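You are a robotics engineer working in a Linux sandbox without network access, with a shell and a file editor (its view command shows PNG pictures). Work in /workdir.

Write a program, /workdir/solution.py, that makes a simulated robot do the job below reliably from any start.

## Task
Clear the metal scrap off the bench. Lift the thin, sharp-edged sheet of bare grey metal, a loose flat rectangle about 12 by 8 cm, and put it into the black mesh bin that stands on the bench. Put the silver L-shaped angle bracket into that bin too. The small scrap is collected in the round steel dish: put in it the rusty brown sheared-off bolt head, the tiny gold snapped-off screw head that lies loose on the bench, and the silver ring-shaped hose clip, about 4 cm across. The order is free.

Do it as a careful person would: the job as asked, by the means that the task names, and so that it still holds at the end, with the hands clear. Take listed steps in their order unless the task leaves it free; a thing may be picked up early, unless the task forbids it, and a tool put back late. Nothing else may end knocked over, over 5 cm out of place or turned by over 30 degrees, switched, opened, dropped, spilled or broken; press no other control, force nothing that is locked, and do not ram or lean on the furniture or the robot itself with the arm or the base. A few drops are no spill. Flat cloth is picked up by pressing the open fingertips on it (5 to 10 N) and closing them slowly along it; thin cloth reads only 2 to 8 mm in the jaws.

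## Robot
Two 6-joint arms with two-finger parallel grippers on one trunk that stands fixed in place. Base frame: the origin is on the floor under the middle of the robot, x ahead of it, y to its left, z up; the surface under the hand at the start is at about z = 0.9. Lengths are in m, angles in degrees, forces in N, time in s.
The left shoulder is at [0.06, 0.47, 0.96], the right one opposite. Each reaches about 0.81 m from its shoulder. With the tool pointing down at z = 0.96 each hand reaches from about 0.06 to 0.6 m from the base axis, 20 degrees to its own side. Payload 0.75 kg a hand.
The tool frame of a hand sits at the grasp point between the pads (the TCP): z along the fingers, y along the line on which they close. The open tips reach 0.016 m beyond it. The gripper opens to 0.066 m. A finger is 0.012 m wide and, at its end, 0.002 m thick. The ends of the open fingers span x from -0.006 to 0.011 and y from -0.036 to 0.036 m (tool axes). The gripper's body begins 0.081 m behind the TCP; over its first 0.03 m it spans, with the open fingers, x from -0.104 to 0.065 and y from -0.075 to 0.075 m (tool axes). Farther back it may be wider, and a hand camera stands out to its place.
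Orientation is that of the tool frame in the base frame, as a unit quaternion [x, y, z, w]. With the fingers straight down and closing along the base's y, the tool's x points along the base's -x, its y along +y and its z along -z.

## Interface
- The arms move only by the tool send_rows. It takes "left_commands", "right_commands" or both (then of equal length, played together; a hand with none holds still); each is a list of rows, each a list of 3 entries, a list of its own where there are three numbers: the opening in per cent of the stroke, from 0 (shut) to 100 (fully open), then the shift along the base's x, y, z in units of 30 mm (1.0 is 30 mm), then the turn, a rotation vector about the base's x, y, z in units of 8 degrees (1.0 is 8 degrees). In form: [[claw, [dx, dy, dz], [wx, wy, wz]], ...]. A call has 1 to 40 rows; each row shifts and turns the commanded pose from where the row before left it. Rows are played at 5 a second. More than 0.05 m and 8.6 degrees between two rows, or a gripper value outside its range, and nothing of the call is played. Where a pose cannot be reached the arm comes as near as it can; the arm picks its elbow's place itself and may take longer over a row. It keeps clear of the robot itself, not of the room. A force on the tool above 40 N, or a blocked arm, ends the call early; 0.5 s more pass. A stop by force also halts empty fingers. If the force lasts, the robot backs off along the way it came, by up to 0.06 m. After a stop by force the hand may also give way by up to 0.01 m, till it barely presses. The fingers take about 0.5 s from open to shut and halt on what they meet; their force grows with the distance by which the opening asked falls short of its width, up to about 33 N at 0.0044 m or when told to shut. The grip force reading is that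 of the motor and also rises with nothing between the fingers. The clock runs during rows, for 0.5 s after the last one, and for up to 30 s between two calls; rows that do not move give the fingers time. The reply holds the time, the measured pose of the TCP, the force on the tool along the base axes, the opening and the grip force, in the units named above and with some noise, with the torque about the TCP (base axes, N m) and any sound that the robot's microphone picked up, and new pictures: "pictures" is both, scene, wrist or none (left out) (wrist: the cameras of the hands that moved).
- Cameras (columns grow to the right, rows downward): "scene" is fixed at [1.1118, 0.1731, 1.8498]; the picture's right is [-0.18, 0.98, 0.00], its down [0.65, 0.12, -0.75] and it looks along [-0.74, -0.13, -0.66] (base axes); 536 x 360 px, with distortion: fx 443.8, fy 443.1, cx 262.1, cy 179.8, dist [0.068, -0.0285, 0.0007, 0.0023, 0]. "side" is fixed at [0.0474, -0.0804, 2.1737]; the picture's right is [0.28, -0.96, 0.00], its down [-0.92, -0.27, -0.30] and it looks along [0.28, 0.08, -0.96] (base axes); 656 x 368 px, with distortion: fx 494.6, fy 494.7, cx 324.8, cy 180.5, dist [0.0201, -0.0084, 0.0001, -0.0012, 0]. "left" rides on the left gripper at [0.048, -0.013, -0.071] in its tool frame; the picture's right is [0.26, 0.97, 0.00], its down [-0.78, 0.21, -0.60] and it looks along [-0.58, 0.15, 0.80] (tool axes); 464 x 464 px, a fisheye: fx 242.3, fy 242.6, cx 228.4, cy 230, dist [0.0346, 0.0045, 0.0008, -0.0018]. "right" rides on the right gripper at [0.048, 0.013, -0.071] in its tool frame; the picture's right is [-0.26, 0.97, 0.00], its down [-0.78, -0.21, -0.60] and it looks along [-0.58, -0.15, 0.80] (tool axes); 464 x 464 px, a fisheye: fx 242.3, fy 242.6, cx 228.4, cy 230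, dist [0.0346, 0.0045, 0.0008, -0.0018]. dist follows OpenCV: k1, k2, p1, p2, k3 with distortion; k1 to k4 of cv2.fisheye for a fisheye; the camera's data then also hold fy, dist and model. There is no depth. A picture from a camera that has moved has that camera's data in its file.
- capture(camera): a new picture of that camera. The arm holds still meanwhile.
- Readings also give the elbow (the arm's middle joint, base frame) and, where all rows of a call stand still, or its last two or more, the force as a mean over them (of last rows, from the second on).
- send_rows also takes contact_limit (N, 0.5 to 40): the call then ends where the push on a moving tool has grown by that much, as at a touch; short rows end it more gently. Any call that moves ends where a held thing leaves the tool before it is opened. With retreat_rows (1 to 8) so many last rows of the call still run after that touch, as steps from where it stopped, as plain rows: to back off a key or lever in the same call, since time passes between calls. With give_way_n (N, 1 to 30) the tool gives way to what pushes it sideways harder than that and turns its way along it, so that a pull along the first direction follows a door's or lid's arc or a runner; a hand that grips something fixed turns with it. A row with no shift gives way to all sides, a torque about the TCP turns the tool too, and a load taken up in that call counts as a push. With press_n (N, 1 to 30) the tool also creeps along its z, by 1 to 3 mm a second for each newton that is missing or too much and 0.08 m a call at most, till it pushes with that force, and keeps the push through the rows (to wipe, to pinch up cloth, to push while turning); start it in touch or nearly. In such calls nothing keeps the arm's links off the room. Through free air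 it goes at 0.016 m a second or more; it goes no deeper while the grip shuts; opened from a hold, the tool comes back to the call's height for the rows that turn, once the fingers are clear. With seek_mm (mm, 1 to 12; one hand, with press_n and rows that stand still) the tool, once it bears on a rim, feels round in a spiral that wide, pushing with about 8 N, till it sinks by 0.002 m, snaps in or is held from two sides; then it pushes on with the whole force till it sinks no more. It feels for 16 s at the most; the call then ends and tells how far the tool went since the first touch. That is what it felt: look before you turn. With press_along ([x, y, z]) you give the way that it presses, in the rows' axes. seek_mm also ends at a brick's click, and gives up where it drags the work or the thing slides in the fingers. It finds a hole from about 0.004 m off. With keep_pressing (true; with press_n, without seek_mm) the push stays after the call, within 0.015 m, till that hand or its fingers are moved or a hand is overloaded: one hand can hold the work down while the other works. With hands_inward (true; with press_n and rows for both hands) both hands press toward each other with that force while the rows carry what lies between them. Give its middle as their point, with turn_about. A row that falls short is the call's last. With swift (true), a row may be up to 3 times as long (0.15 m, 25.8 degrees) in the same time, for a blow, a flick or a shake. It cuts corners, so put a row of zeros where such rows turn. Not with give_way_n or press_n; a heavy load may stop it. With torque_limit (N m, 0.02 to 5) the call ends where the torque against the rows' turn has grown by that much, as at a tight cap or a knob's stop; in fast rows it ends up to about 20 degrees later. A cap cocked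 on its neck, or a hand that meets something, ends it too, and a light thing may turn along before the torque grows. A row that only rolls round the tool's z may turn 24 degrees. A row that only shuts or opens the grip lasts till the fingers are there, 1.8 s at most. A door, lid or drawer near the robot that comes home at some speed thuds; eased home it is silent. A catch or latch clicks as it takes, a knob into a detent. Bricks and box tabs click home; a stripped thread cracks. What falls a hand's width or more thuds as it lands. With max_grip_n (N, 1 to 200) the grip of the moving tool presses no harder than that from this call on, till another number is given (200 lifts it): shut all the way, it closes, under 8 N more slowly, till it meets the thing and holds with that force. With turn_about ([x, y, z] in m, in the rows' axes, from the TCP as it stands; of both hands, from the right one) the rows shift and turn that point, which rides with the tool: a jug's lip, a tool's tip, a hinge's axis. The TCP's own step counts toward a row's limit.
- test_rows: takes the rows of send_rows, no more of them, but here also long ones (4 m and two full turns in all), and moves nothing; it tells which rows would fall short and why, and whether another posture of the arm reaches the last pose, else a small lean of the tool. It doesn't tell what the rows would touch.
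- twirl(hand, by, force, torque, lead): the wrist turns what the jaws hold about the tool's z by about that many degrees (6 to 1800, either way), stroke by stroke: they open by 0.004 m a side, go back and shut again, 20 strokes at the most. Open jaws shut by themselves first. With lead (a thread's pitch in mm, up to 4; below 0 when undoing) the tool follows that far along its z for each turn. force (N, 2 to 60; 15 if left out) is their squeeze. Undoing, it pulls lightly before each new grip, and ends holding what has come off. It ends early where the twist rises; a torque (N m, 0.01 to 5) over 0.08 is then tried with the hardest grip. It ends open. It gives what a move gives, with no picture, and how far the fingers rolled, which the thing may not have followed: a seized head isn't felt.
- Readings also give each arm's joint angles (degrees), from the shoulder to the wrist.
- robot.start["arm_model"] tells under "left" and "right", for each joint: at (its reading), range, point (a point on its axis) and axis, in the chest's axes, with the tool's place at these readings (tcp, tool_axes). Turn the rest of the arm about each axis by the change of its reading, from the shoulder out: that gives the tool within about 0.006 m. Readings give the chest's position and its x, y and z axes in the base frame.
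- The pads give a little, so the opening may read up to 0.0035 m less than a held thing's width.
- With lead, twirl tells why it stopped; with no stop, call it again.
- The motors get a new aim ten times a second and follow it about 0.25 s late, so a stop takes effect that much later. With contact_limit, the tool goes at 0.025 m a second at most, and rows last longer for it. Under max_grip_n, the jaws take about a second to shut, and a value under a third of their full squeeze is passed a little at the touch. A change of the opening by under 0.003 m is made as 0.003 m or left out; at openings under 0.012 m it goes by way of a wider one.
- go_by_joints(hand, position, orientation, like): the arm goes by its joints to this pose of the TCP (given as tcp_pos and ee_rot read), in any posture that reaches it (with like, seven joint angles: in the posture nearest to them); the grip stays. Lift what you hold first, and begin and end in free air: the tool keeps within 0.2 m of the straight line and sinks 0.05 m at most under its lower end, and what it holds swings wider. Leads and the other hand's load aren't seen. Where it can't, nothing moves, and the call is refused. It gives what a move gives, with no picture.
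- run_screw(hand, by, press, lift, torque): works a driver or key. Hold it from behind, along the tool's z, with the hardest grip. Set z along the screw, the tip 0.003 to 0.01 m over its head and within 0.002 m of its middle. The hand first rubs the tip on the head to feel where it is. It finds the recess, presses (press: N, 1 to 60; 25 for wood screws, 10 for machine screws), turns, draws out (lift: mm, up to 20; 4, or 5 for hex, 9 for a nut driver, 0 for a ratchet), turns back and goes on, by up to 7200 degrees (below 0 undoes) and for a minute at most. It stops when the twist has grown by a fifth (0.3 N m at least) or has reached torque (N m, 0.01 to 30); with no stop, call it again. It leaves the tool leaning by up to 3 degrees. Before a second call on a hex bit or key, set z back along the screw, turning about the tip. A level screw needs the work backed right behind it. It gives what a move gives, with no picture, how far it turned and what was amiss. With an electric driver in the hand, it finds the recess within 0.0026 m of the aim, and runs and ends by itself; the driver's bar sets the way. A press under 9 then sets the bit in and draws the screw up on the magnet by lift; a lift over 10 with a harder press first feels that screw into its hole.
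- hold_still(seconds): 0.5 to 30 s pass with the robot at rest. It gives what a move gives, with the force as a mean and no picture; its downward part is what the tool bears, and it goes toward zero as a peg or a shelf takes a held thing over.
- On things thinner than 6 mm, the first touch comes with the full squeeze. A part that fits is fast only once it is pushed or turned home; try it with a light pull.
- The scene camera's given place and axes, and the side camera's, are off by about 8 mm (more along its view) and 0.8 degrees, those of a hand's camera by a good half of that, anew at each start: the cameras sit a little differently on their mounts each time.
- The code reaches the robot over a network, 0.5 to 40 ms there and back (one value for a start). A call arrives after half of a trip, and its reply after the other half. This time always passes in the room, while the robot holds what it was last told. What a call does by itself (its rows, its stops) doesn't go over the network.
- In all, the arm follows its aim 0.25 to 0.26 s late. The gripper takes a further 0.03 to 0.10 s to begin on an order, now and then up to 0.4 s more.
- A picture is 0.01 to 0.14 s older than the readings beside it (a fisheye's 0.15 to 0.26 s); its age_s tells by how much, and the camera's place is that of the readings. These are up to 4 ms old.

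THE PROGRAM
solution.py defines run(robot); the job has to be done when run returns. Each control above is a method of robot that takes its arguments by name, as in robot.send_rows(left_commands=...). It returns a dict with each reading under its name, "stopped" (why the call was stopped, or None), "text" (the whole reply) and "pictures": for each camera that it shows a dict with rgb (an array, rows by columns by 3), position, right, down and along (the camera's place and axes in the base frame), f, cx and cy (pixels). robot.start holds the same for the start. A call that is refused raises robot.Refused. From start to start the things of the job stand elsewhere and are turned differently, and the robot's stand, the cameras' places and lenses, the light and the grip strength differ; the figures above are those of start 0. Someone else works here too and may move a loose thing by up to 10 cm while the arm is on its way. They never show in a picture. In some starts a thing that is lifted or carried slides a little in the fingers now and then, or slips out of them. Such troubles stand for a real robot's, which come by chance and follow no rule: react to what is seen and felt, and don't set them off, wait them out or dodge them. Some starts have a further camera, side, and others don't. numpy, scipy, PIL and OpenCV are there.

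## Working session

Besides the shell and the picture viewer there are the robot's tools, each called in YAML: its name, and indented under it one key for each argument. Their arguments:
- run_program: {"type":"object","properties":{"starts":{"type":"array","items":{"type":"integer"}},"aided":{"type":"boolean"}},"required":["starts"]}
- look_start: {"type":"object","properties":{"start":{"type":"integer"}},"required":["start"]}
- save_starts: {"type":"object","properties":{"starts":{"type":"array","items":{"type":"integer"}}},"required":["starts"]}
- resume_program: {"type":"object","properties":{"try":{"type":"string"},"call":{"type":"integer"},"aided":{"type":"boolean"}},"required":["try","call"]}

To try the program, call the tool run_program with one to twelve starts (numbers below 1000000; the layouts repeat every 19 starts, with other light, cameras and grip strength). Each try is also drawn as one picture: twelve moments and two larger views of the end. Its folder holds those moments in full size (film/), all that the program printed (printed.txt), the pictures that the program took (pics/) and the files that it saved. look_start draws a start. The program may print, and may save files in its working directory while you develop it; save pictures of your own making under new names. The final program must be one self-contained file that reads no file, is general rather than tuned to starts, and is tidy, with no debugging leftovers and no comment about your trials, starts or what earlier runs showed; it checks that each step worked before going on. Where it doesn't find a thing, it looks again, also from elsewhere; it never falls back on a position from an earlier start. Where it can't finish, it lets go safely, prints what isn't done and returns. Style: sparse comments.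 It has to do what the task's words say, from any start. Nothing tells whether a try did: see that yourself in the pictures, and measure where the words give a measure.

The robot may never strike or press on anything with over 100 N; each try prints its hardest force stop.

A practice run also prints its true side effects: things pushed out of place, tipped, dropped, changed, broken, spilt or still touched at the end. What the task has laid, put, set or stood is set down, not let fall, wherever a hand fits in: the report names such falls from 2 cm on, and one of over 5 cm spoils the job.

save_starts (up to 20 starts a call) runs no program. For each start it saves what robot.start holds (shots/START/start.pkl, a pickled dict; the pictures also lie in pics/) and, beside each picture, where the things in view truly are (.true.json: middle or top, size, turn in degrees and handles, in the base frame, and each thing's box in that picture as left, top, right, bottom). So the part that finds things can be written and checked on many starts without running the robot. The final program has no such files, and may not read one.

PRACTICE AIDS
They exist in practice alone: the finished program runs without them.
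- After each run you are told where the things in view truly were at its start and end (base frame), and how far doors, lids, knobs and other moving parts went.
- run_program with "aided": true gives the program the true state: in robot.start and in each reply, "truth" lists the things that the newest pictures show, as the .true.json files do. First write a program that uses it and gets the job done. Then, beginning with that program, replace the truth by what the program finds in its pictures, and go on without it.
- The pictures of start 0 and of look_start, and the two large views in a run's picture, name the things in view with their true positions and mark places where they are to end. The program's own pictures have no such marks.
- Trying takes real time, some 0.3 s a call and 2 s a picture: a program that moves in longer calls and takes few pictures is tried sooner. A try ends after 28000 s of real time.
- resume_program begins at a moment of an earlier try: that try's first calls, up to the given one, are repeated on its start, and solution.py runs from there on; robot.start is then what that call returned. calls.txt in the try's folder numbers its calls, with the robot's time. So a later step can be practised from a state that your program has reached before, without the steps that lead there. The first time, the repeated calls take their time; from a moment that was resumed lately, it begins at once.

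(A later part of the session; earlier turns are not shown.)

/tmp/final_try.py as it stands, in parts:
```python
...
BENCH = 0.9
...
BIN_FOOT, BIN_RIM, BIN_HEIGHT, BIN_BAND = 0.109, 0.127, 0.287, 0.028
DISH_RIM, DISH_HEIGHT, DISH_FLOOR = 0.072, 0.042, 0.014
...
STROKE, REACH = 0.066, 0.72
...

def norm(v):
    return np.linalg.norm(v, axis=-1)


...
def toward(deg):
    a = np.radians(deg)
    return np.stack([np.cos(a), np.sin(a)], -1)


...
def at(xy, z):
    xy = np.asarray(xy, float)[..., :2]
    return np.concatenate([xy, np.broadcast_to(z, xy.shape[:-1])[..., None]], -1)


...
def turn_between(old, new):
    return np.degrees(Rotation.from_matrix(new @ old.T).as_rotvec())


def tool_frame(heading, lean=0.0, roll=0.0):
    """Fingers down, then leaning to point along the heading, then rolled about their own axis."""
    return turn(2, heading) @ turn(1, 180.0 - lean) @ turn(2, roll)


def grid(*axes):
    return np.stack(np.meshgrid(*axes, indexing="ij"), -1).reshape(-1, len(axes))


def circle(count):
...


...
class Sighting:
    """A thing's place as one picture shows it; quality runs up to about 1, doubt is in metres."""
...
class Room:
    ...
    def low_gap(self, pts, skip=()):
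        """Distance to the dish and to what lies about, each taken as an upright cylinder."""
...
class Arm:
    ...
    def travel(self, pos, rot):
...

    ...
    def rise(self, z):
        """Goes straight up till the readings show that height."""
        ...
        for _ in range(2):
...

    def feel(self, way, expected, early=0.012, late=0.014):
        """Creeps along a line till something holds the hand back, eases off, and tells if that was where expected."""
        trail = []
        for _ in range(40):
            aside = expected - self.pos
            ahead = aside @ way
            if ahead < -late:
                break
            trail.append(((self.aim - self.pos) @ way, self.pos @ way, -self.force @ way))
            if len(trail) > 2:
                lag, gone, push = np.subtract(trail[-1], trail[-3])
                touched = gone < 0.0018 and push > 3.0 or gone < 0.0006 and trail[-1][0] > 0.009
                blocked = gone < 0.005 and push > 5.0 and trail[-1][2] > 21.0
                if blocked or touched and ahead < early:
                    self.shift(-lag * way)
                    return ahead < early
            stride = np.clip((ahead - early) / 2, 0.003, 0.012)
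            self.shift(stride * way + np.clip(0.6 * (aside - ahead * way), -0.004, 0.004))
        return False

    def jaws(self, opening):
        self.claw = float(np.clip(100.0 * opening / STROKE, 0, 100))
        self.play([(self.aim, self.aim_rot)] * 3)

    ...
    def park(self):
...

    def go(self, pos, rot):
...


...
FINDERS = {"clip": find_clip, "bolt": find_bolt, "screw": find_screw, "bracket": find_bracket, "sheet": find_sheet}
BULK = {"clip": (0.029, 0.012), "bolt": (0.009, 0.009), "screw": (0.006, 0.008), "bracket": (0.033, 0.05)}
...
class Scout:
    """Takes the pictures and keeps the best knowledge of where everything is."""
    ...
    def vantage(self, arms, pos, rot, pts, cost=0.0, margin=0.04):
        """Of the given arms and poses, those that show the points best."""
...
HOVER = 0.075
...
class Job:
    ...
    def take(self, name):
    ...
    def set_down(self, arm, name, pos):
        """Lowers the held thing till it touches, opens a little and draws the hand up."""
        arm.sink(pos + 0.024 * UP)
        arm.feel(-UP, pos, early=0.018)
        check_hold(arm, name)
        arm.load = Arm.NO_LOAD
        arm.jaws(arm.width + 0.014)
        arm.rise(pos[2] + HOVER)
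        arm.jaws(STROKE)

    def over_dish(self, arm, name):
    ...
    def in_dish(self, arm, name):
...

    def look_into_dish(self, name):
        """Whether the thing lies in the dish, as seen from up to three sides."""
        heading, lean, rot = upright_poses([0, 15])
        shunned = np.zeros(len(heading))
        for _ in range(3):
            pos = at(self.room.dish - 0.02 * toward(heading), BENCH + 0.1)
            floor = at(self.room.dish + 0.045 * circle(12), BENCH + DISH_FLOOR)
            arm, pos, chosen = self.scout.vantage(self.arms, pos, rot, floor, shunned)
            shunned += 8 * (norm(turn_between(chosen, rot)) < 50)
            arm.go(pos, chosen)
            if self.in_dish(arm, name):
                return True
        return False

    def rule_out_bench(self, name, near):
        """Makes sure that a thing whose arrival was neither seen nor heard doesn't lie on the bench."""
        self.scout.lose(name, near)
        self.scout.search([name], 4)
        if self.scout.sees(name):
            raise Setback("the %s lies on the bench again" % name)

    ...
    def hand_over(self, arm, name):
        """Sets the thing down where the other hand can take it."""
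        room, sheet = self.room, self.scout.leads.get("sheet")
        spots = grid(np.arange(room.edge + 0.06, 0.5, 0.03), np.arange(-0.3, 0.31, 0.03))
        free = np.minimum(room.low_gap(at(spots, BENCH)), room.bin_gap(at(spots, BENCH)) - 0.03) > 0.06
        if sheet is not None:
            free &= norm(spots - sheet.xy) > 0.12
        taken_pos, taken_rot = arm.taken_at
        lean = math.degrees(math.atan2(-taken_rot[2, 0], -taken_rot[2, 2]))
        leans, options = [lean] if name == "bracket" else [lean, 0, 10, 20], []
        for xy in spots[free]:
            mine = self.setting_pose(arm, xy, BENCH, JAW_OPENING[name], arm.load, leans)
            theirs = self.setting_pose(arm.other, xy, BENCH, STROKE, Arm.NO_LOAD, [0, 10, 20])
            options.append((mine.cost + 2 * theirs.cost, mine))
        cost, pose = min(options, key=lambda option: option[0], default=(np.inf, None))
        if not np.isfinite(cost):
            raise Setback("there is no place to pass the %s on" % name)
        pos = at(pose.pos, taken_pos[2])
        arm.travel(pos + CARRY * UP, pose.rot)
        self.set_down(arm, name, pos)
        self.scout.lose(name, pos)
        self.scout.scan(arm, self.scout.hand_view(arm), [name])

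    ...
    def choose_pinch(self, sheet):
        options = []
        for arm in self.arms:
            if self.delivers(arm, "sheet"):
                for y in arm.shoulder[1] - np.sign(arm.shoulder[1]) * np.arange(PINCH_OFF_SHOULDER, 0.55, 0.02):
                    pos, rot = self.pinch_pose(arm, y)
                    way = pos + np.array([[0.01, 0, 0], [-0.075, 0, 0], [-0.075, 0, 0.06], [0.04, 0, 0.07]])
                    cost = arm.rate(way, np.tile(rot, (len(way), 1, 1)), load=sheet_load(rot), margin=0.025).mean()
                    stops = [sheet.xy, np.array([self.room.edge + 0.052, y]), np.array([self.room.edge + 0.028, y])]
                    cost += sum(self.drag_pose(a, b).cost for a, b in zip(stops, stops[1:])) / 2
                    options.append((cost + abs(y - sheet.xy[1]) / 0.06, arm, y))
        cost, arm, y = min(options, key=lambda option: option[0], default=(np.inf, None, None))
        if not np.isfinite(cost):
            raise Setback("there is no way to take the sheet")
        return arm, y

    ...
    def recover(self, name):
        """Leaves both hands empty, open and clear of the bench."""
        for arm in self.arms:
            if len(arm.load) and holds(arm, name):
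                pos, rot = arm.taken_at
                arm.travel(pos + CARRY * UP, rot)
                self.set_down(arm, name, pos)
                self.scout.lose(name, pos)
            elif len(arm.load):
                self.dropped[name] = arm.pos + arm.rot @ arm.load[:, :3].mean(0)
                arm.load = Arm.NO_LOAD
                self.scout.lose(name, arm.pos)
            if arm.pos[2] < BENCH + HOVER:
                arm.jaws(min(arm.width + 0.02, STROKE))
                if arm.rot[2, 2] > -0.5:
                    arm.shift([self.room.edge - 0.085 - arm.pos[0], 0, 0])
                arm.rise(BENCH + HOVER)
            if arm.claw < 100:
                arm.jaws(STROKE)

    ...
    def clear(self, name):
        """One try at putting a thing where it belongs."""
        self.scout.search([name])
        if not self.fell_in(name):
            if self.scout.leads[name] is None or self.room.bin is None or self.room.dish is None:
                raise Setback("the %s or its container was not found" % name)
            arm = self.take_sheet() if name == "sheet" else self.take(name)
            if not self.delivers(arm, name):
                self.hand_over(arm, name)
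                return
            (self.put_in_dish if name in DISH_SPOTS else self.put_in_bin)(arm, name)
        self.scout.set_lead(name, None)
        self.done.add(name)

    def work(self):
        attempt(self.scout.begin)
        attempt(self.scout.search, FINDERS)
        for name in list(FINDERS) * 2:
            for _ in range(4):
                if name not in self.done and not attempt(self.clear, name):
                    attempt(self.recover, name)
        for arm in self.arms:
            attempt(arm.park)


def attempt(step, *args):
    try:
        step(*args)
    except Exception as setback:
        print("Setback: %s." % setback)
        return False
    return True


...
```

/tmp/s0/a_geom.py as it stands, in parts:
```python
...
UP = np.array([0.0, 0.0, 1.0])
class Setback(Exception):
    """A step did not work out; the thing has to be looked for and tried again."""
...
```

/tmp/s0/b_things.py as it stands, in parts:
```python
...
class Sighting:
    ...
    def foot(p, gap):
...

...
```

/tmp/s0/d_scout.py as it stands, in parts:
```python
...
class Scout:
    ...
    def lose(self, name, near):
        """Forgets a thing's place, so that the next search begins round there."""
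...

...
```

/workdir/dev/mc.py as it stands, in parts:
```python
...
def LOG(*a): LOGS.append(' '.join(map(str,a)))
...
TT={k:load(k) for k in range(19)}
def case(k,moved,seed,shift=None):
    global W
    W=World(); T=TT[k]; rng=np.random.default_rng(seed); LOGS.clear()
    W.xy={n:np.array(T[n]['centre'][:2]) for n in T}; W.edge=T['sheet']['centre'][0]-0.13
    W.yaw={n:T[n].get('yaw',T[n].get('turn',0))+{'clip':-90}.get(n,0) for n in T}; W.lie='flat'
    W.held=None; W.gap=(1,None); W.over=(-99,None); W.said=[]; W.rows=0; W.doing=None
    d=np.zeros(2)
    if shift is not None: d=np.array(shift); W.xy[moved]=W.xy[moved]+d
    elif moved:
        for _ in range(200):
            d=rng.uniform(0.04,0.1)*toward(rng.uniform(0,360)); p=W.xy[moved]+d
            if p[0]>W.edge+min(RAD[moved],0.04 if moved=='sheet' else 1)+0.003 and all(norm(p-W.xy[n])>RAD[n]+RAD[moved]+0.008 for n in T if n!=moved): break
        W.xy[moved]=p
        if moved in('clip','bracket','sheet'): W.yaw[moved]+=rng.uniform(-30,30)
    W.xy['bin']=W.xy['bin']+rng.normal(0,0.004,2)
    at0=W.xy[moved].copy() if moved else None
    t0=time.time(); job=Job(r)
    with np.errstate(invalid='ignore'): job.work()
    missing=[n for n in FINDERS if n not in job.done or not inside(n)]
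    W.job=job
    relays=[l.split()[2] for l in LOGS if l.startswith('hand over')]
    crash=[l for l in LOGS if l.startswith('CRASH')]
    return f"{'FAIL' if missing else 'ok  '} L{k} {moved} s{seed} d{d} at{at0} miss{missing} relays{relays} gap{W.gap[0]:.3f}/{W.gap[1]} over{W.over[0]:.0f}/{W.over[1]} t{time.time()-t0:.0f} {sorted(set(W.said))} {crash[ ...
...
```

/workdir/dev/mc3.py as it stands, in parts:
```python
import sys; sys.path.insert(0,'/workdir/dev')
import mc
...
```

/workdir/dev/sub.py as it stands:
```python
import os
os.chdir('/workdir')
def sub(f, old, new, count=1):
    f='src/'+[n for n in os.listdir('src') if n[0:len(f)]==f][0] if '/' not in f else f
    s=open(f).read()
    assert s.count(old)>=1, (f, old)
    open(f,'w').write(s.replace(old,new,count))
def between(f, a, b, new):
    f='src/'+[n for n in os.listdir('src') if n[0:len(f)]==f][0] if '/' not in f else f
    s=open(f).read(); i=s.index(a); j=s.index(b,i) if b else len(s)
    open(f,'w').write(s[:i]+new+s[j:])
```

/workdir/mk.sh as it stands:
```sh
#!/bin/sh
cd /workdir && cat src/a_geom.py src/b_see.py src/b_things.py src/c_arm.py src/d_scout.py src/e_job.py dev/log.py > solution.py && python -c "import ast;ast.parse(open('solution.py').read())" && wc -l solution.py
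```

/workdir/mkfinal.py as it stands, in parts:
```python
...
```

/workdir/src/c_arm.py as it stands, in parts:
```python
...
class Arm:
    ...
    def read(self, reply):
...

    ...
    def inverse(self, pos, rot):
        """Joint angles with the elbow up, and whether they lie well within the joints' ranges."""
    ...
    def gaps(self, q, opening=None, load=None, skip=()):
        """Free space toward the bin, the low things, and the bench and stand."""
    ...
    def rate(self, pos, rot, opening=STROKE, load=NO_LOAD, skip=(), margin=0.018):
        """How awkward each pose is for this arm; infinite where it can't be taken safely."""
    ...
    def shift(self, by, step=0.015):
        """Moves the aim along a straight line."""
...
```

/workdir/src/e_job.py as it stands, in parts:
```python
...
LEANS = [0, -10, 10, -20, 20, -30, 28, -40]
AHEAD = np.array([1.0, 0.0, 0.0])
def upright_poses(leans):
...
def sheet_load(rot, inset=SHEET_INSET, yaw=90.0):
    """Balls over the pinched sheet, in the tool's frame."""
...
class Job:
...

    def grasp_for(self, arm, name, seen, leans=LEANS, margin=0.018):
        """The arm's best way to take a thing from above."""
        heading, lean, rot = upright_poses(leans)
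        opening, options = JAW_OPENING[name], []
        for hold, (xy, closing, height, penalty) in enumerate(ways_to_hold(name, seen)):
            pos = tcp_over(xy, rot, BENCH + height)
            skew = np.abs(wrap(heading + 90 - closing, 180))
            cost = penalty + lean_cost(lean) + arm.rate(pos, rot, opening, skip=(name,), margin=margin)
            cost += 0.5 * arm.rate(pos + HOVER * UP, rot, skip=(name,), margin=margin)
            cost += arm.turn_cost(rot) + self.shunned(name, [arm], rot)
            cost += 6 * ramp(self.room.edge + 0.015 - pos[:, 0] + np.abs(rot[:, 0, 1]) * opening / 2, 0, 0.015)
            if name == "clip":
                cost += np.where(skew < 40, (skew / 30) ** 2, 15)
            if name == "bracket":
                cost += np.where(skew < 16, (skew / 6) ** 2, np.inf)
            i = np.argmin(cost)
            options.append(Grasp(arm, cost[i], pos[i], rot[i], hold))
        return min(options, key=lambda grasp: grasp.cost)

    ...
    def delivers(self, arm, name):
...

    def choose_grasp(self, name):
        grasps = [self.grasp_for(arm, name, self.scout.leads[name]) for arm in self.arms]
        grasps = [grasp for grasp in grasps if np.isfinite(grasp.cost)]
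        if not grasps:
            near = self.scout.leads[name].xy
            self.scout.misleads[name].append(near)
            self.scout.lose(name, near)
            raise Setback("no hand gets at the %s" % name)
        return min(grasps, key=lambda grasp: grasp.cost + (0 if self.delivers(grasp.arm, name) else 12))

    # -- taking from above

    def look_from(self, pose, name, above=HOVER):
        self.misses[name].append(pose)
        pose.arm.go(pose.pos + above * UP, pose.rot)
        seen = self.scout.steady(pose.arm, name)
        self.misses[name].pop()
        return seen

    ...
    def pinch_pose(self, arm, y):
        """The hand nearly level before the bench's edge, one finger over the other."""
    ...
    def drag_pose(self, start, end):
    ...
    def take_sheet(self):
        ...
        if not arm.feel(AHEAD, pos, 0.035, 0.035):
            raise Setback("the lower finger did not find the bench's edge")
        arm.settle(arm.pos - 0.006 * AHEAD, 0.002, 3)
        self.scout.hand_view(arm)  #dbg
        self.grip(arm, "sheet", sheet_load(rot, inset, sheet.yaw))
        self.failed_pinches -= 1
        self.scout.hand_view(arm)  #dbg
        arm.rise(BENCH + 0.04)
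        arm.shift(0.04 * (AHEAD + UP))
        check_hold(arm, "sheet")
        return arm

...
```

```bash
cd /workdir && python - <<'EOF'
import sys; sys.path.insert(0,'/workdir/dev')
from sub import *
sub('e','''    def grasp_for(self, arm, name, seen, leans=LEANS, margin=0.018):
        """The arm's best way to take a thing from above."""
        heading, lean, rot = upright_poses(leans)
''','''    def grasp_for(self, arm, name, seen, margin):
        """The arm's best way to take a thing from above."""
        heading, lean, rot = upright_poses(LEANS)
''')
between('e','    def choose_grasp(self, name):','    # -- taking from above','''    def choose_grasp(self, name):
        """The best grasp of either hand; it comes close to the bin only for a thing that lies at its foot."""
        seen, delivering = self.scout.leads[name], [arm for arm in self.arms if self.delivers(arm, name)]
        if not delivering:
            raise Setback("no hand gets to where the %s belongs" % name)
        for margin in (0.018, 0.005, -0.008):
            grasp = min((self.grasp_for(arm, name, seen, margin) for arm in self.arms),
                        key=lambda grasp: grasp.cost + 12 * (grasp.arm not in delivering))
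            if np.isfinite(grasp.cost):
                return grasp
        self.scout.misleads[name].append(seen.xy)
        self.scout.lose(name, seen.xy)
        raise Setback("no hand gets at the %s" % name)

''')
EOF
cat > dev/mc4.py <<'EOF'
import sys; sys.path.insert(0,'/workdir/dev')
import mc
from mc import *
print=mc._print
for k,b in ((0,(0.446,-0.185)),(2,(0.491,-0.13)),(0,(0.474,-0.202)),(1,(0.448,-0.141)),(2,(0.469,-0.081)),(6,(0.465,-0.039)),(5,(0.507,-0.186))):
    T=TT[k]; job=Job(r); room=job.room
    room.bin=np.array(b); room.dish=np.array(T['dish']['centre'][:2]); s=np.array(T['sheet']['centre'][:2]); room.edge=s[0]-0.13
    print('L',k,b,s,'edge',room.edge)
    for arm in job.arms:
        print(' ',arm.side,job.delivers(arm,'sheet'))
        if job.delivers(arm,'sheet'):
            for y in arm.shoulder[1] - np.sign(arm.shoulder[1]) * np.arange(0.21, 0.55, 0.04):
                pos, rot = job.pinch_pose(arm, y)
                way = pos + np.array([[0.01, 0, 0], [-0.075, 0, 0], [-0.075, 0, 0.06], [0.04, 0, 0.07]])
                c=arm.rate(way, np.tile(rot, (len(way), 1, 1)), load=sheet_load(rot), margin=0.025)
                stops = [s, np.array([room.edge + 0.052, y]), np.array([room.edge + 0.028, y])]
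                print('    y %.2f'%y,c.round(0),[round(float(job.drag_pose(a,b).cost)) if np.isfinite(job.drag_pose(a,b).cost) else 'inf' for a,b in zip(stops,stops[1:])])
EOF
export OMP_NUM_THREADS=1 OPENBLAS_NUM_THREADS=1; time python dev/mc4.py
```

```text
L 0 (0.446, -0.185) [ 0.38 -0.42] edge 0.25
  left False
  right True
    y -0.26 [inf  1.  1. inf] ['inf', 'inf']
    y -0.22 [inf  1.  1. inf] ['inf', 'inf']
    y -0.18 [inf  1.  1. inf] ['inf', 'inf']
    y -0.14 [inf  1.  1. inf] ['inf', 'inf']
    y -0.10 [inf  1.  0. inf] ['inf', 'inf']
    y -0.06 [ 5.  1.  0. inf] ['inf', 6]
    y -0.02 [ 2.  1.  0. inf] ['inf', 2]
    y 0.02 [1. 0. 0. 1.] ['inf', 1]
    y 0.06 [0. 0. 0. 0.] ['inf', 0]
L 2 (0.491, -0.13) [ 0.38 -0.32] edge 0.25
  left False
  right True
    y -0.26 [1. 1. 1. 3.] [4, 3]
    y -0.22 [ 1.  1.  1. inf] [6, 4]
    y -0.18 [ 2.  1.  1. inf] [8, 5]
    y -0.14 [ 1.  1.  1. inf] [9, 6]
    y -0.10 [ 1.  1.  0. inf] [10, 6]
    y -0.06 [ 1.  1.  0. inf] ['inf', 4]
    y -0.02 [1. 1. 0. 5.] ['inf', 2]
    y 0.02 [1. 0. 0. 2.] ['inf', 1]
    y 0.06 [0. 0. 0. 0.] ['inf', 0]
L 0 (0.474, -0.202) [ 0.38 -0.42] edge 0.25
  left False
  right True
    y -0.26 [ 4.  1.  1. inf] [9, 8]
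    y -0.22 [ 4.  1.  1. inf] [12, 10]
    y -0.18 [ 4.  1.  1. inf] ['inf', 9]
    y -0.14 [ 4.  1.  1. inf] ['inf', 7]
    y -0.10 [ 2.  1.  0. inf] ['inf', 4]
    y -0.06 [1. 1. 0. 5.] ['inf', 1]
    y -0.02 [1. 1. 0. 1.] ['inf', 0]
    y 0.02 [1. 0. 0. 1.] ['inf', 0]
    y 0.06 [0. 0. 0. 0.] ['inf', 0]
L 1 (0.448, -0.141) [ 0.38 -0.32] edge 0.25
  left False
  right True
    y -0.26 [ 6.  1.  1. inf] [9, 7]
    y -0.22 [inf  1.  1. inf] ['inf', 'inf']
    y -0.18 [inf  1.  1. inf] ['inf', 'inf']
    y -0.14 [inf  1.  1. inf] ['inf', 'inf']
    y -0.10 [inf  1.  0. inf] ['inf', 'inf']
    y -0.06 [inf  1.  0. inf] ['inf', 'inf']
    y -0.02 [ 5.  1.  0. inf] ['inf', 6]
    y 0.02 [ 2.  0.  0. inf] ['inf', 3]
    y 0.06 [0. 0. 0. 1.] ['inf', 2]
L 2 (0.469, -0.081) [ 0.38 -0.32] edge 0.25
  left True
    y 0.26 [1. 1. 1. 1.] ['inf', 0]
    y 0.22 [1. 1. 1. 1.] ['inf', 0]
    y 0.18 [1. 1. 1. 1.] ['inf', 0]
    y 0.14 [1. 1. 1. 1.] ['inf', 0]
    y 0.10 [1. 1. 0. 2.] ['inf', 2]
    y 0.06 [ 1.  1.  0. inf] ['inf', 4]
    y 0.02 [ 3.  1.  0. inf] ['inf', 6]
    y -0.02 [ 4.  0.  0. inf] ['inf', 8]
    y -0.06 [ 4.  0.  0. inf] ['inf', 'inf']
  right True
    y -0.26 [1. 1. 1. 2.] [2, 2]
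    y -0.22 [ 2.  1.  1. inf] [4, 4]
    y -0.18 [ 3.  1.  1. inf] [7, 6]
    y -0.14 [ 5.  1.  1. inf] [9, 9]
    y -0.10 [ 5.  1.  0. inf] ['inf', 'inf']
    y -0.06 [ 5.  1.  0. inf] ['inf', 'inf']
    y -0.02 [ 4.  1.  0. inf] ['inf', 8]
    y 0.02 [ 3.  0.  0. inf] ['inf', 6]
    y 0.06 [ 1.  0.  0. inf] ['inf', 4]
L 6 (0.465, -0.039) [ 0.38 -0.32] edge 0.25
  left True
    y 0.26 [1. 1. 1. 1.] ['inf', 0]
    y 0.22 [1. 1. 1. 1.] ['inf', 0]
    y 0.18 [1. 1. 1. 1.] ['inf', 0]
    y 0.14 [1. 1. 1. 2.] ['inf', 3]
    y 0.10 [ 2.  1.  0. inf] ['inf', 4]
    y 0.06 [ 4.  1.  0. inf] ['inf', 7]
    y 0.02 [ 5.  1.  0. inf] ['inf', 10]
    y -0.02 [ 5.  0.  0. inf] ['inf', 'inf']
    y -0.06 [ 5.  0.  0. inf] ['inf', 'inf']
  right True
    y -0.26 [1. 1. 1. 1.] [0, 0]
    y -0.22 [1. 1. 1. 2.] [2, 3]
    y -0.18 [ 2.  1.  1. inf] [4, 4]
    y -0.14 [ 4.  1.  1. inf] [7, 7]
    y -0.10 [ 5.  1.  0. inf] [9, 10]
    y -0.06 [ 5.  1.  0. inf] ['inf', 'inf']
    y -0.02 [ 5.  1.  0. inf] ['inf', 'inf']
    y 0.02 [ 5.  0.  0. inf] ['inf', 10]
    y 0.06 [ 4.  0.  0. inf] ['inf', 7]
L 5 (0.507, -0.186) [ 0.43 -0.37] edge 0.3
  left False
  right True
    y -0.26 [inf  1.  1. inf] [12, 11]
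    y -0.22 [inf  1.  1. inf] ['inf', 'inf']
    y -0.18 [inf  1.  1. inf] ['inf', 'inf']
    y -0.14 [inf  1.  1. inf] ['inf', 'inf']
    y -0.10 [inf  1.  1. inf] ['inf', 8]
    y -0.06 [ 3.  1.  1. inf] ['inf', 4]
    y -0.02 [1. 1. 0. 4.] ['inf', 2]
    y 0.02 [1. 1. 0. 1.] ['inf', 1]
    y 0.06 [1. 0. 0. 0.] ['inf', 0]
real	0m13.593s
user	0m9.371s
sys	0m0.261s
```

```bash
cd /workdir && python - <<'EOF'
import sys; sys.path.insert(0,'/workdir/dev')
from sub import *
sub('e','''                    way = pos + np.array([[0.01, 0, 0], [-0.075, 0, 0], [-0.075, 0, 0.06], [0.04, 0, 0.07]])
                    cost = arm.rate(way, np.tile(rot, (len(way), 1, 1)), load=sheet_load(rot), margin=0.025).mean()
''','''                    way = pos + np.array([[0.01, 0, 0], [-0.075, 0, 0], [-0.075, 0, 0.06], [0, 0, 0.07], [0.04, 0, 0.07]])
                    costs = arm.rate(way, np.tile(rot, (len(way), 1, 1)), load=sheet_load(rot), margin=0.025)
                    cost = (costs[:-1].sum() + min(costs[-1], 40)) / len(way)
''')
sub('e','''        arm.shift(0.04 * (AHEAD + UP))
''','''        inward = 0.04 * (AHEAD + UP)
        roomy = arm.gaps(arm.inverse(arm.pos + inward, rot)[0])[0] > 0.025
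        arm.shift(inward if roomy else 0.04 * UP)
''')
s=open('/workdir/dev/mc.py').read().replace("rng.normal(0,0.004,2)","rng.normal(0,0.007,2)")
open('/workdir/dev/mc.py','w').write(s)
EOF
export OMP_NUM_THREADS=1 OPENBLAS_NUM_THREADS=1; rm -rf /tmp/s1; cp -r src /tmp/s1; (SRC=/tmp/s1/ timeout 2400 python dev/mc.py dish,bin,sheet 1:5 > /tmp/mc_a.txt 2>&1 &); SRC=/tmp/s1/ timeout 2400 python dev/mc.py clip,screw,bracket 1:6 > /tmp/mc_b.txt 2>&1; sleep 2; for f in /tmp/mc_a.txt /tmp/mc_b.txt; do wc -l $f; grep -v "\[\] $" $f | cut -c1-330; done
```

```text
Still running in the background as job /tmp/bash_jobs.1000/c9ea7e25fb99 (pid 7402).
```

```bash
cd /workdir && cat dev/inject.py; wc -l /tmp/mc_a.txt /tmp/mc_b.txt
```

```text
_check = check_hold
_todo = {"bracket", "sheet"}
def check_hold(arm, name):
    if name in _todo and len(arm.load):
        _todo.discard(name)
        if name == "bracket":
            rng = np.random.default_rng(int(abs(arm.pos[1]) * 1e5))
            axis, deg = int(rng.integers(2)), float(rng.choice([-50, 50, 65, -65]))
            best = None
            for axis in (axis, 1 - axis):
                for d in (deg, -deg, deg / 2, -deg / 2):
                    rot = arm.aim_rot @ turn(axis, d)
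                    if best is None and np.isfinite(arm.rate(arm.pos[None], rot[None], skip=("bracket",))[0]):
                        best = rot; LOG("INJECT", axis, d)
            if best is not None:
                arm.travel(arm.pos, best)
        arm.jaws(0.05)
        arm.shut(gently=False)
    _check(arm, name)
FINDERS = {k: FINDERS[k] for k in ("bracket", "sheet")}
   94 /tmp/mc_a.txt
   98 /tmp/mc_b.txt
  192 total
```

```bash
cat /tmp/bash_jobs.1000/c9ea7e25fb99/stdout; cat /tmp/mc_a.txt /tmp/mc_b.txt | sed -E 's/.*(gap[-0-9.]+\/[a-z]+).*/\1 &/' | sort | cut -c1-150 | head -14; cat /tmp/mc_a.txt /tmp/mc_b.txt | grep -o "relays\[[^]]*\]" | sort | uniq -c
```

```text
228 /tmp/mc_a.txt
FAIL L0 bin s100 d[-0.074 -0.051] at[ 0.448 -0.184] miss['sheet'] relays[] gap0.031/bracket over-8/sheet t12 ['there is no way to take the sheet.'] 
ok   L3 sheet s103 d[0.009 0.058] at[ 0.389 -0.062] miss[] relays['bracket'] gap0.028/screw over-2/screw t12 ['there is no place to pass the bracket on.'] 
ok   L7 sheet s107 d[-0.078  0.011] at[ 0.302 -0.109] miss[] relays['bracket'] gap0.033/sheet over-10/sheet t11 ['there is no place to pass the bracket on.'] 
FAIL L0 bin s200 d[-0.041 -0.068] at[ 0.473 -0.202] miss['sheet'] relays[] gap0.031/bracket over-8/sheet t13 ['there is no way to take the sheet.'] 
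FAIL L1 bin s201 d[-0.097 -0.023] at[ 0.442 -0.143] miss['sheet'] relays[] gap0.017/bracket over-13/sheet t13 ['there is no way to take the sheet.'] 
ok   L3 sheet s203 d[-0.049  0.072] at[ 0.331 -0.048] miss[] relays['bracket'] gap0.032/sheet over-2/screw t16 ['there is no place to pass the bracket on.'] 
ok   L8 bin s208 d[-0.05  -0.015] at[ 0.467 -0.131] miss[] relays[] gap0.018/screw over-2/sheet t7 ['no hand can slide the sheet.'] 
ok   L9 bin s209 d[-0.049 -0.029] at[ 0.472 -0.19 ] miss[] relays['screw'] gap0.020/sheet over-0/sheet t7 ['no hand can slide the sheet.'] 
ok   L11 sheet s211 d[-0.048  0.046] at[ 0.332 -0.074] miss[] relays['bracket'] gap0.031/bracket over-4/sheet t11 ['there is no place to pass the bracket on.'] 
FAIL L0 bin s300 d[-0.075 -0.029] at[ 0.442 -0.166] miss['sheet'] relays[] gap0.031/bracket over-2/screw t9 ['there is no way to take the sheet.'] 
FAIL L2 bin s302 d[-0.023 -0.082] at[ 0.49  -0.184] miss['sheet'] relays[] gap0.031/bracket over-5/sheet t9 ['there is no way to take the sheet.'] 
ok   L3 sheet s303 d[-0.046  0.026] at[ 0.334 -0.094] miss[] relays['bracket'] gap0.030/screw over-4/screw t10 ['there is no place to pass the bracket on.'] 
FAIL L5 bin s305 d[-0.064 -0.02 ] at[ 0.508 -0.191] miss['sheet'] relays[] gap0.031/bracket over-13/sheet t10 ['there is no way to take the sheet.'] 
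FAIL L8 bin s308 d[-0.077 -0.024] at[ 0.433 -0.135] miss['screw', 'sheet'] relays[] gap0.031/bracket over-1/clip t14 ['no hand gets at the screw.', 'there is no way to take the sheet.'] 
FAIL L14 bin s314 d[-0.077 -0.036] at[ 0.468 -0.159] miss['sheet'] relays[] gap0.031/bracket over-5/sheet t9 ['there is no way to take the sheet.'] 
FAIL L17 bin s317 d[ 0.036 -0.092] at[0.605 0.018] miss['sheet'] relays['bracket'] gap0.041/bracket over-4/bracket t10 ["'sheet'."] ['CRASH Traceback (most recent call last):\n  File "<string>", line 1663, in attempt\n  File "/workdir/dev/mc.py", line 79, in clear\n    W.doing=n; _clear(self,n)\n               ~~~~~~^^^^^^^^\n  
ok   L17 sheet s317 d[0.025 0.093] at[ 0.455 -0.077] miss[] relays['bracket'] gap0.033/sheet over-2/screw t12 ['there is no place to pass the bracket on.'] 
FAIL L4 bin s404 d[-0.056  0.017] at[ 0.504 -0.151] miss['sheet'] relays[] gap0.037/bracket over-13/sheet t14 ['there is no way to take the sheet.'] 
ok   L7 sheet s407 d[-0.002  0.05 ] at[ 0.378 -0.07 ] miss[] relays['bracket'] gap0.034/sheet over-4/sheet t9 ['there is no place to pass the bracket on.'] 
FAIL L12 bin s412 d[-0.082 -0.   ] at[ 0.45  -0.213] miss['sheet'] relays[] gap0.032/bracket over-9/sheet t12 ['there is no way to take the sheet.'] 
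ok   L17 sheet s417 d[-0.07   0.054] at[ 0.36  -0.116] miss[] relays['bracket'] gap0.035/sheet over-4/bracket t8 ['there is no place to pass the bracket on.'] 
285 /tmp/mc_b.txt
gap-0.006/bracket ok   L1 bracket s301 d[0.02  0.061] at[ 0.486 -0.256] miss[] relays[] gap-0.006/bracket over-13/sheet t4 [] 
gap-0.008/bracket ok   L6 bracket s506 d[0.019 0.098] at[ 0.47  -0.241] miss[] relays[] gap-0.008/bracket over-13/sheet t4 [] 
gap0.003/screw ok   L17 screw s417 d[0.065 0.042] at[0.44  0.171] miss[] relays['bracket'] gap0.003/screw over-3/screw t6 [] 
gap0.004/bracket ok   L13 bracket s313 d[-0.034  0.069] at[ 0.475 -0.266] miss[] relays[] gap0.004/bracket over-12/screw t4 [] 
gap0.004/clip ok   L8 clip s208 d[ 0.086 -0.03 ] at[ 0.382 -0.032] miss[] relays[] gap0.004/clip over-9/sheet t8 [] 
gap0.014/screw ok   L15 screw s315 d[ 0.064 -0.059] at[ 0.437 -0.045] miss[] relays[] gap0.014/screw over-10/screw t4 [] 
gap0.015/screw ok   L13 bin s313 d[-0.034  0.069] at[ 0.554 -0.091] miss[] relays['screw'] gap0.015/screw over-8/sheet t5 [] 
gap0.015/sheet ok   L17 bin s117 d[-0.048 -0.018] at[0.511 0.089] miss[] relays[] gap0.015/sheet over-5/sheet t7 [] 
gap0.015/sheet ok   L4 clip s104 d[0.037 0.038] at[0.404 0.109] miss[] relays[] gap0.015/sheet over-4/sheet t5 [] 
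gap0.015/sheet ok   L4 dish s104 d[-0.032 -0.084] at[0.517 0.144] miss[] relays[] gap0.015/sheet over-11/screw t5 [] 
gap0.016/screw ok   L3 screw s303 d[0.069 0.056] at[0.359 0.151] miss[] relays['bracket'] gap0.016/screw over-4/bracket t5 [] 
gap0.017/bracket FAIL L1 bin s201 d[-0.097 -0.023] at[ 0.442 -0.143] miss['sheet'] relays[] gap0.017/bracket over-13/sheet t13 ['there is no way to ta
gap0.017/bracket ok   L13 bracket s113 d[0.026 0.036] at[ 0.535 -0.299] miss[] relays['screw'] gap0.017/bracket over-4/screw t6 [] 
gap0.017/screw ok   L3 bin s303 d[-0.046  0.026] at[0.456 0.155] miss[] relays['bracket'] gap0.017/screw over-4/screw t10 [] 
    130 relays['bracket']
      2 relays['clip']
     33 relays['screw']
    348 relays[]
```

```bash
cd /workdir && python - <<'EOF'
import sys; sys.path.insert(0,'/workdir/dev')
from sub import *
sub('a','''def norm(v):''','''class Blocked(Setback):
    """There is no room for a step; other things have to be cleared away first."""


def norm(v):''')
sub('e','''raise Setback("no hand gets to where the %s belongs" % name)''','''raise Blocked("no hand gets to where the %s belongs" % name)''')
sub('e','''raise Setback("there is no place to pass the %s on" % name)''','''raise Blocked("there is no place to pass the %s on" % name)''')
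sub('e','''raise Setback("there is no way to take the sheet")''','''raise Blocked("there is no way to take the sheet")''')
sub('e','''            if not self.delivers(arm, name):
                self.hand_over''','''            if name != "sheet" and not self.delivers(arm, name):
                self.hand_over''')
sub('e','''                if name not in self.done and not attempt(self.clear, name):
                    attempt(self.recover, name)
''','''                setback = name not in self.done and attempt(self.clear, name)
                if setback:
                    attempt(self.recover, name)
                if isinstance(setback, Blocked):
                    break
''')
sub('e','''def attempt(step, *args):
    try:''','''def attempt(step, *args):
    """Runs a step and gives back what went wrong, if anything did."""
    try:''')
sub('e','''        return False
    return True


def run''','''        return setback
    return None


def run''')
sub('e','''        arm.jaws(arm.width + 0.014)
        arm.rise(pos[2] + HOVER)
        arm.jaws(STROKE)
''','''        self.let_go(arm, pos[2] + HOVER)

    def let_go(self, arm, height):
        """Opens a little and draws the hand up; a level hand first backs out from the bench's edge."""
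        arm.jaws(arm.width + 0.014)
        if arm.rot[2, 2] > -0.5:
            arm.shift((self.room.edge - 0.085 - arm.pos[0]) * AHEAD)
        arm.rise(height)
        arm.jaws(STROKE)
''')
sub('e','''        """Lowers the held thing till it touches, opens a little and draws the hand up."""''','''        """Lowers the held thing till it touches, and lets go."""''')
sub('e','''                arm.jaws(min(arm.width + 0.02, STROKE))
                if arm.rot[2, 2] > -0.5:
                    arm.shift([self.room.edge - 0.085 - arm.pos[0], 0, 0])
                arm.rise(BENCH + HOVER)
''','''                self.let_go(arm, BENCH + HOVER)
''')
between('e','    def look_into_dish(self, name):','    def rule_out_bench','''    def look_into_dish(self, name):
        """Whether the thing lies in the dish, as seen from up to three sides."""
        heading, lean, back = grid(np.arange(0, 360, 7.5), [0, 15], [0.02, 0.05, 0.08]).T
        rot, cost = tool_frame(heading, lean), 40 * back
        for _ in range(3):
            pos = at(self.room.dish - back[:, None] * toward(heading), BENCH + 0.1)
            floor = at(self.room.dish + 0.045 * circle(12), BENCH + DISH_FLOOR)
            arm, pos, chosen = self.scout.vantage(self.arms, pos, rot, floor, cost)
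            cost += 8 * (norm(turn_between(chosen, rot)) < 50)
            arm.go(pos, chosen)
            if self.in_dish(arm, name):
                return True
        return False

''')
EOF
cat > dev/inject2.py <<'EOF'


_work = Job.work
def work(self):
    attempt(self.scout.begin)
    attempt(self.scout.search, FINDERS)
    def plant():
        rng = np.random.default_rng(int(abs(self.room.bin[1]) * 1e5))
        name = str(rng.choice(["screw", "screw", "clip", "bolt"]))
        gap = rng.uniform(0.014, 0.032) + (BULK[name][0] - 0.006)
        arm = self.take(name)
        load, arm.load = arm.load, Arm.NO_LOAD
        opts = []
        for ang in range(100, 261, 10):
            xy = self.room.bin + (BIN_FOOT + gap) * toward(ang)
            if self.room.low_gap(at(xy, BENCH)) < 0.05 or norm(xy - self.scout.leads["sheet"].xy) < 0.12:
                continue
            s = Sighting(self.scout.first_views["left"], xy, 1.0, 0.0)
            g = self.grasp_for(arm, "screw", s, -0.008)
            opts.append((g.cost + rng.uniform(0, 3), g, xy))
        _, g, xy = min(opts, key=lambda o: o[0])
        LOG("INJECT", name, round(gap, 3), xy.round(3), g.cost)
        print("planted", name, round(gap, 3), xy.round(3))
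        arm.load = load
        arm.travel(g.pos + HOVER * UP, g.rot)
        self.set_down(arm, name, g.pos)
        arm.park()
        self.scout.lose(name, xy + rng.normal(0, 0.04, 2))
        for k in ("bracket", "sheet", "clip", "bolt", "screw"):
            if k != name:
                self.done.add(k)
    attempt(plant)
    begin, Scout.begin = Scout.begin, lambda s: None
    _work(self)
Job.work = work
EOF
./mk.sh && cat dev/inject2.py >> solution.py && python mkfinal.py /tmp/final_try.py; export OMP_NUM_THREADS=1 OPENBLAS_NUM_THREADS=1; python dev/mc.py sheet 1:2 3,7; python dev/mc.py bin 3:4 17
```

```text
1724 solution.py
long 1216 121 overlaps = [BULK[name][0] + BULK[other][0] - norm(spot - pla
long 1488 122 way = pos + np.array([[0.01, 0, 0], [-0.075, 0, 0], [-0.075,
1657 lines
ok   L3 sheet s103 d[0.009 0.058] at[ 0.389 -0.062] miss[] relays['bracket'] gap0.028/screw over-2/screw t10 ['there is no place to pass the bracket on.'] 
ok   L7 sheet s107 d[-0.078  0.011] at[ 0.302 -0.109] miss[] relays['bracket'] gap0.033/sheet over-10/sheet t6 ['there is no place to pass the bracket on.'] 
FAIL L17 bin s317 d[ 0.036 -0.092] at[0.605 0.018] miss['sheet'] relays['bracket'] gap0.041/bracket over-4/bracket t12 ["the left hand can't reach into the bin."] 
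```

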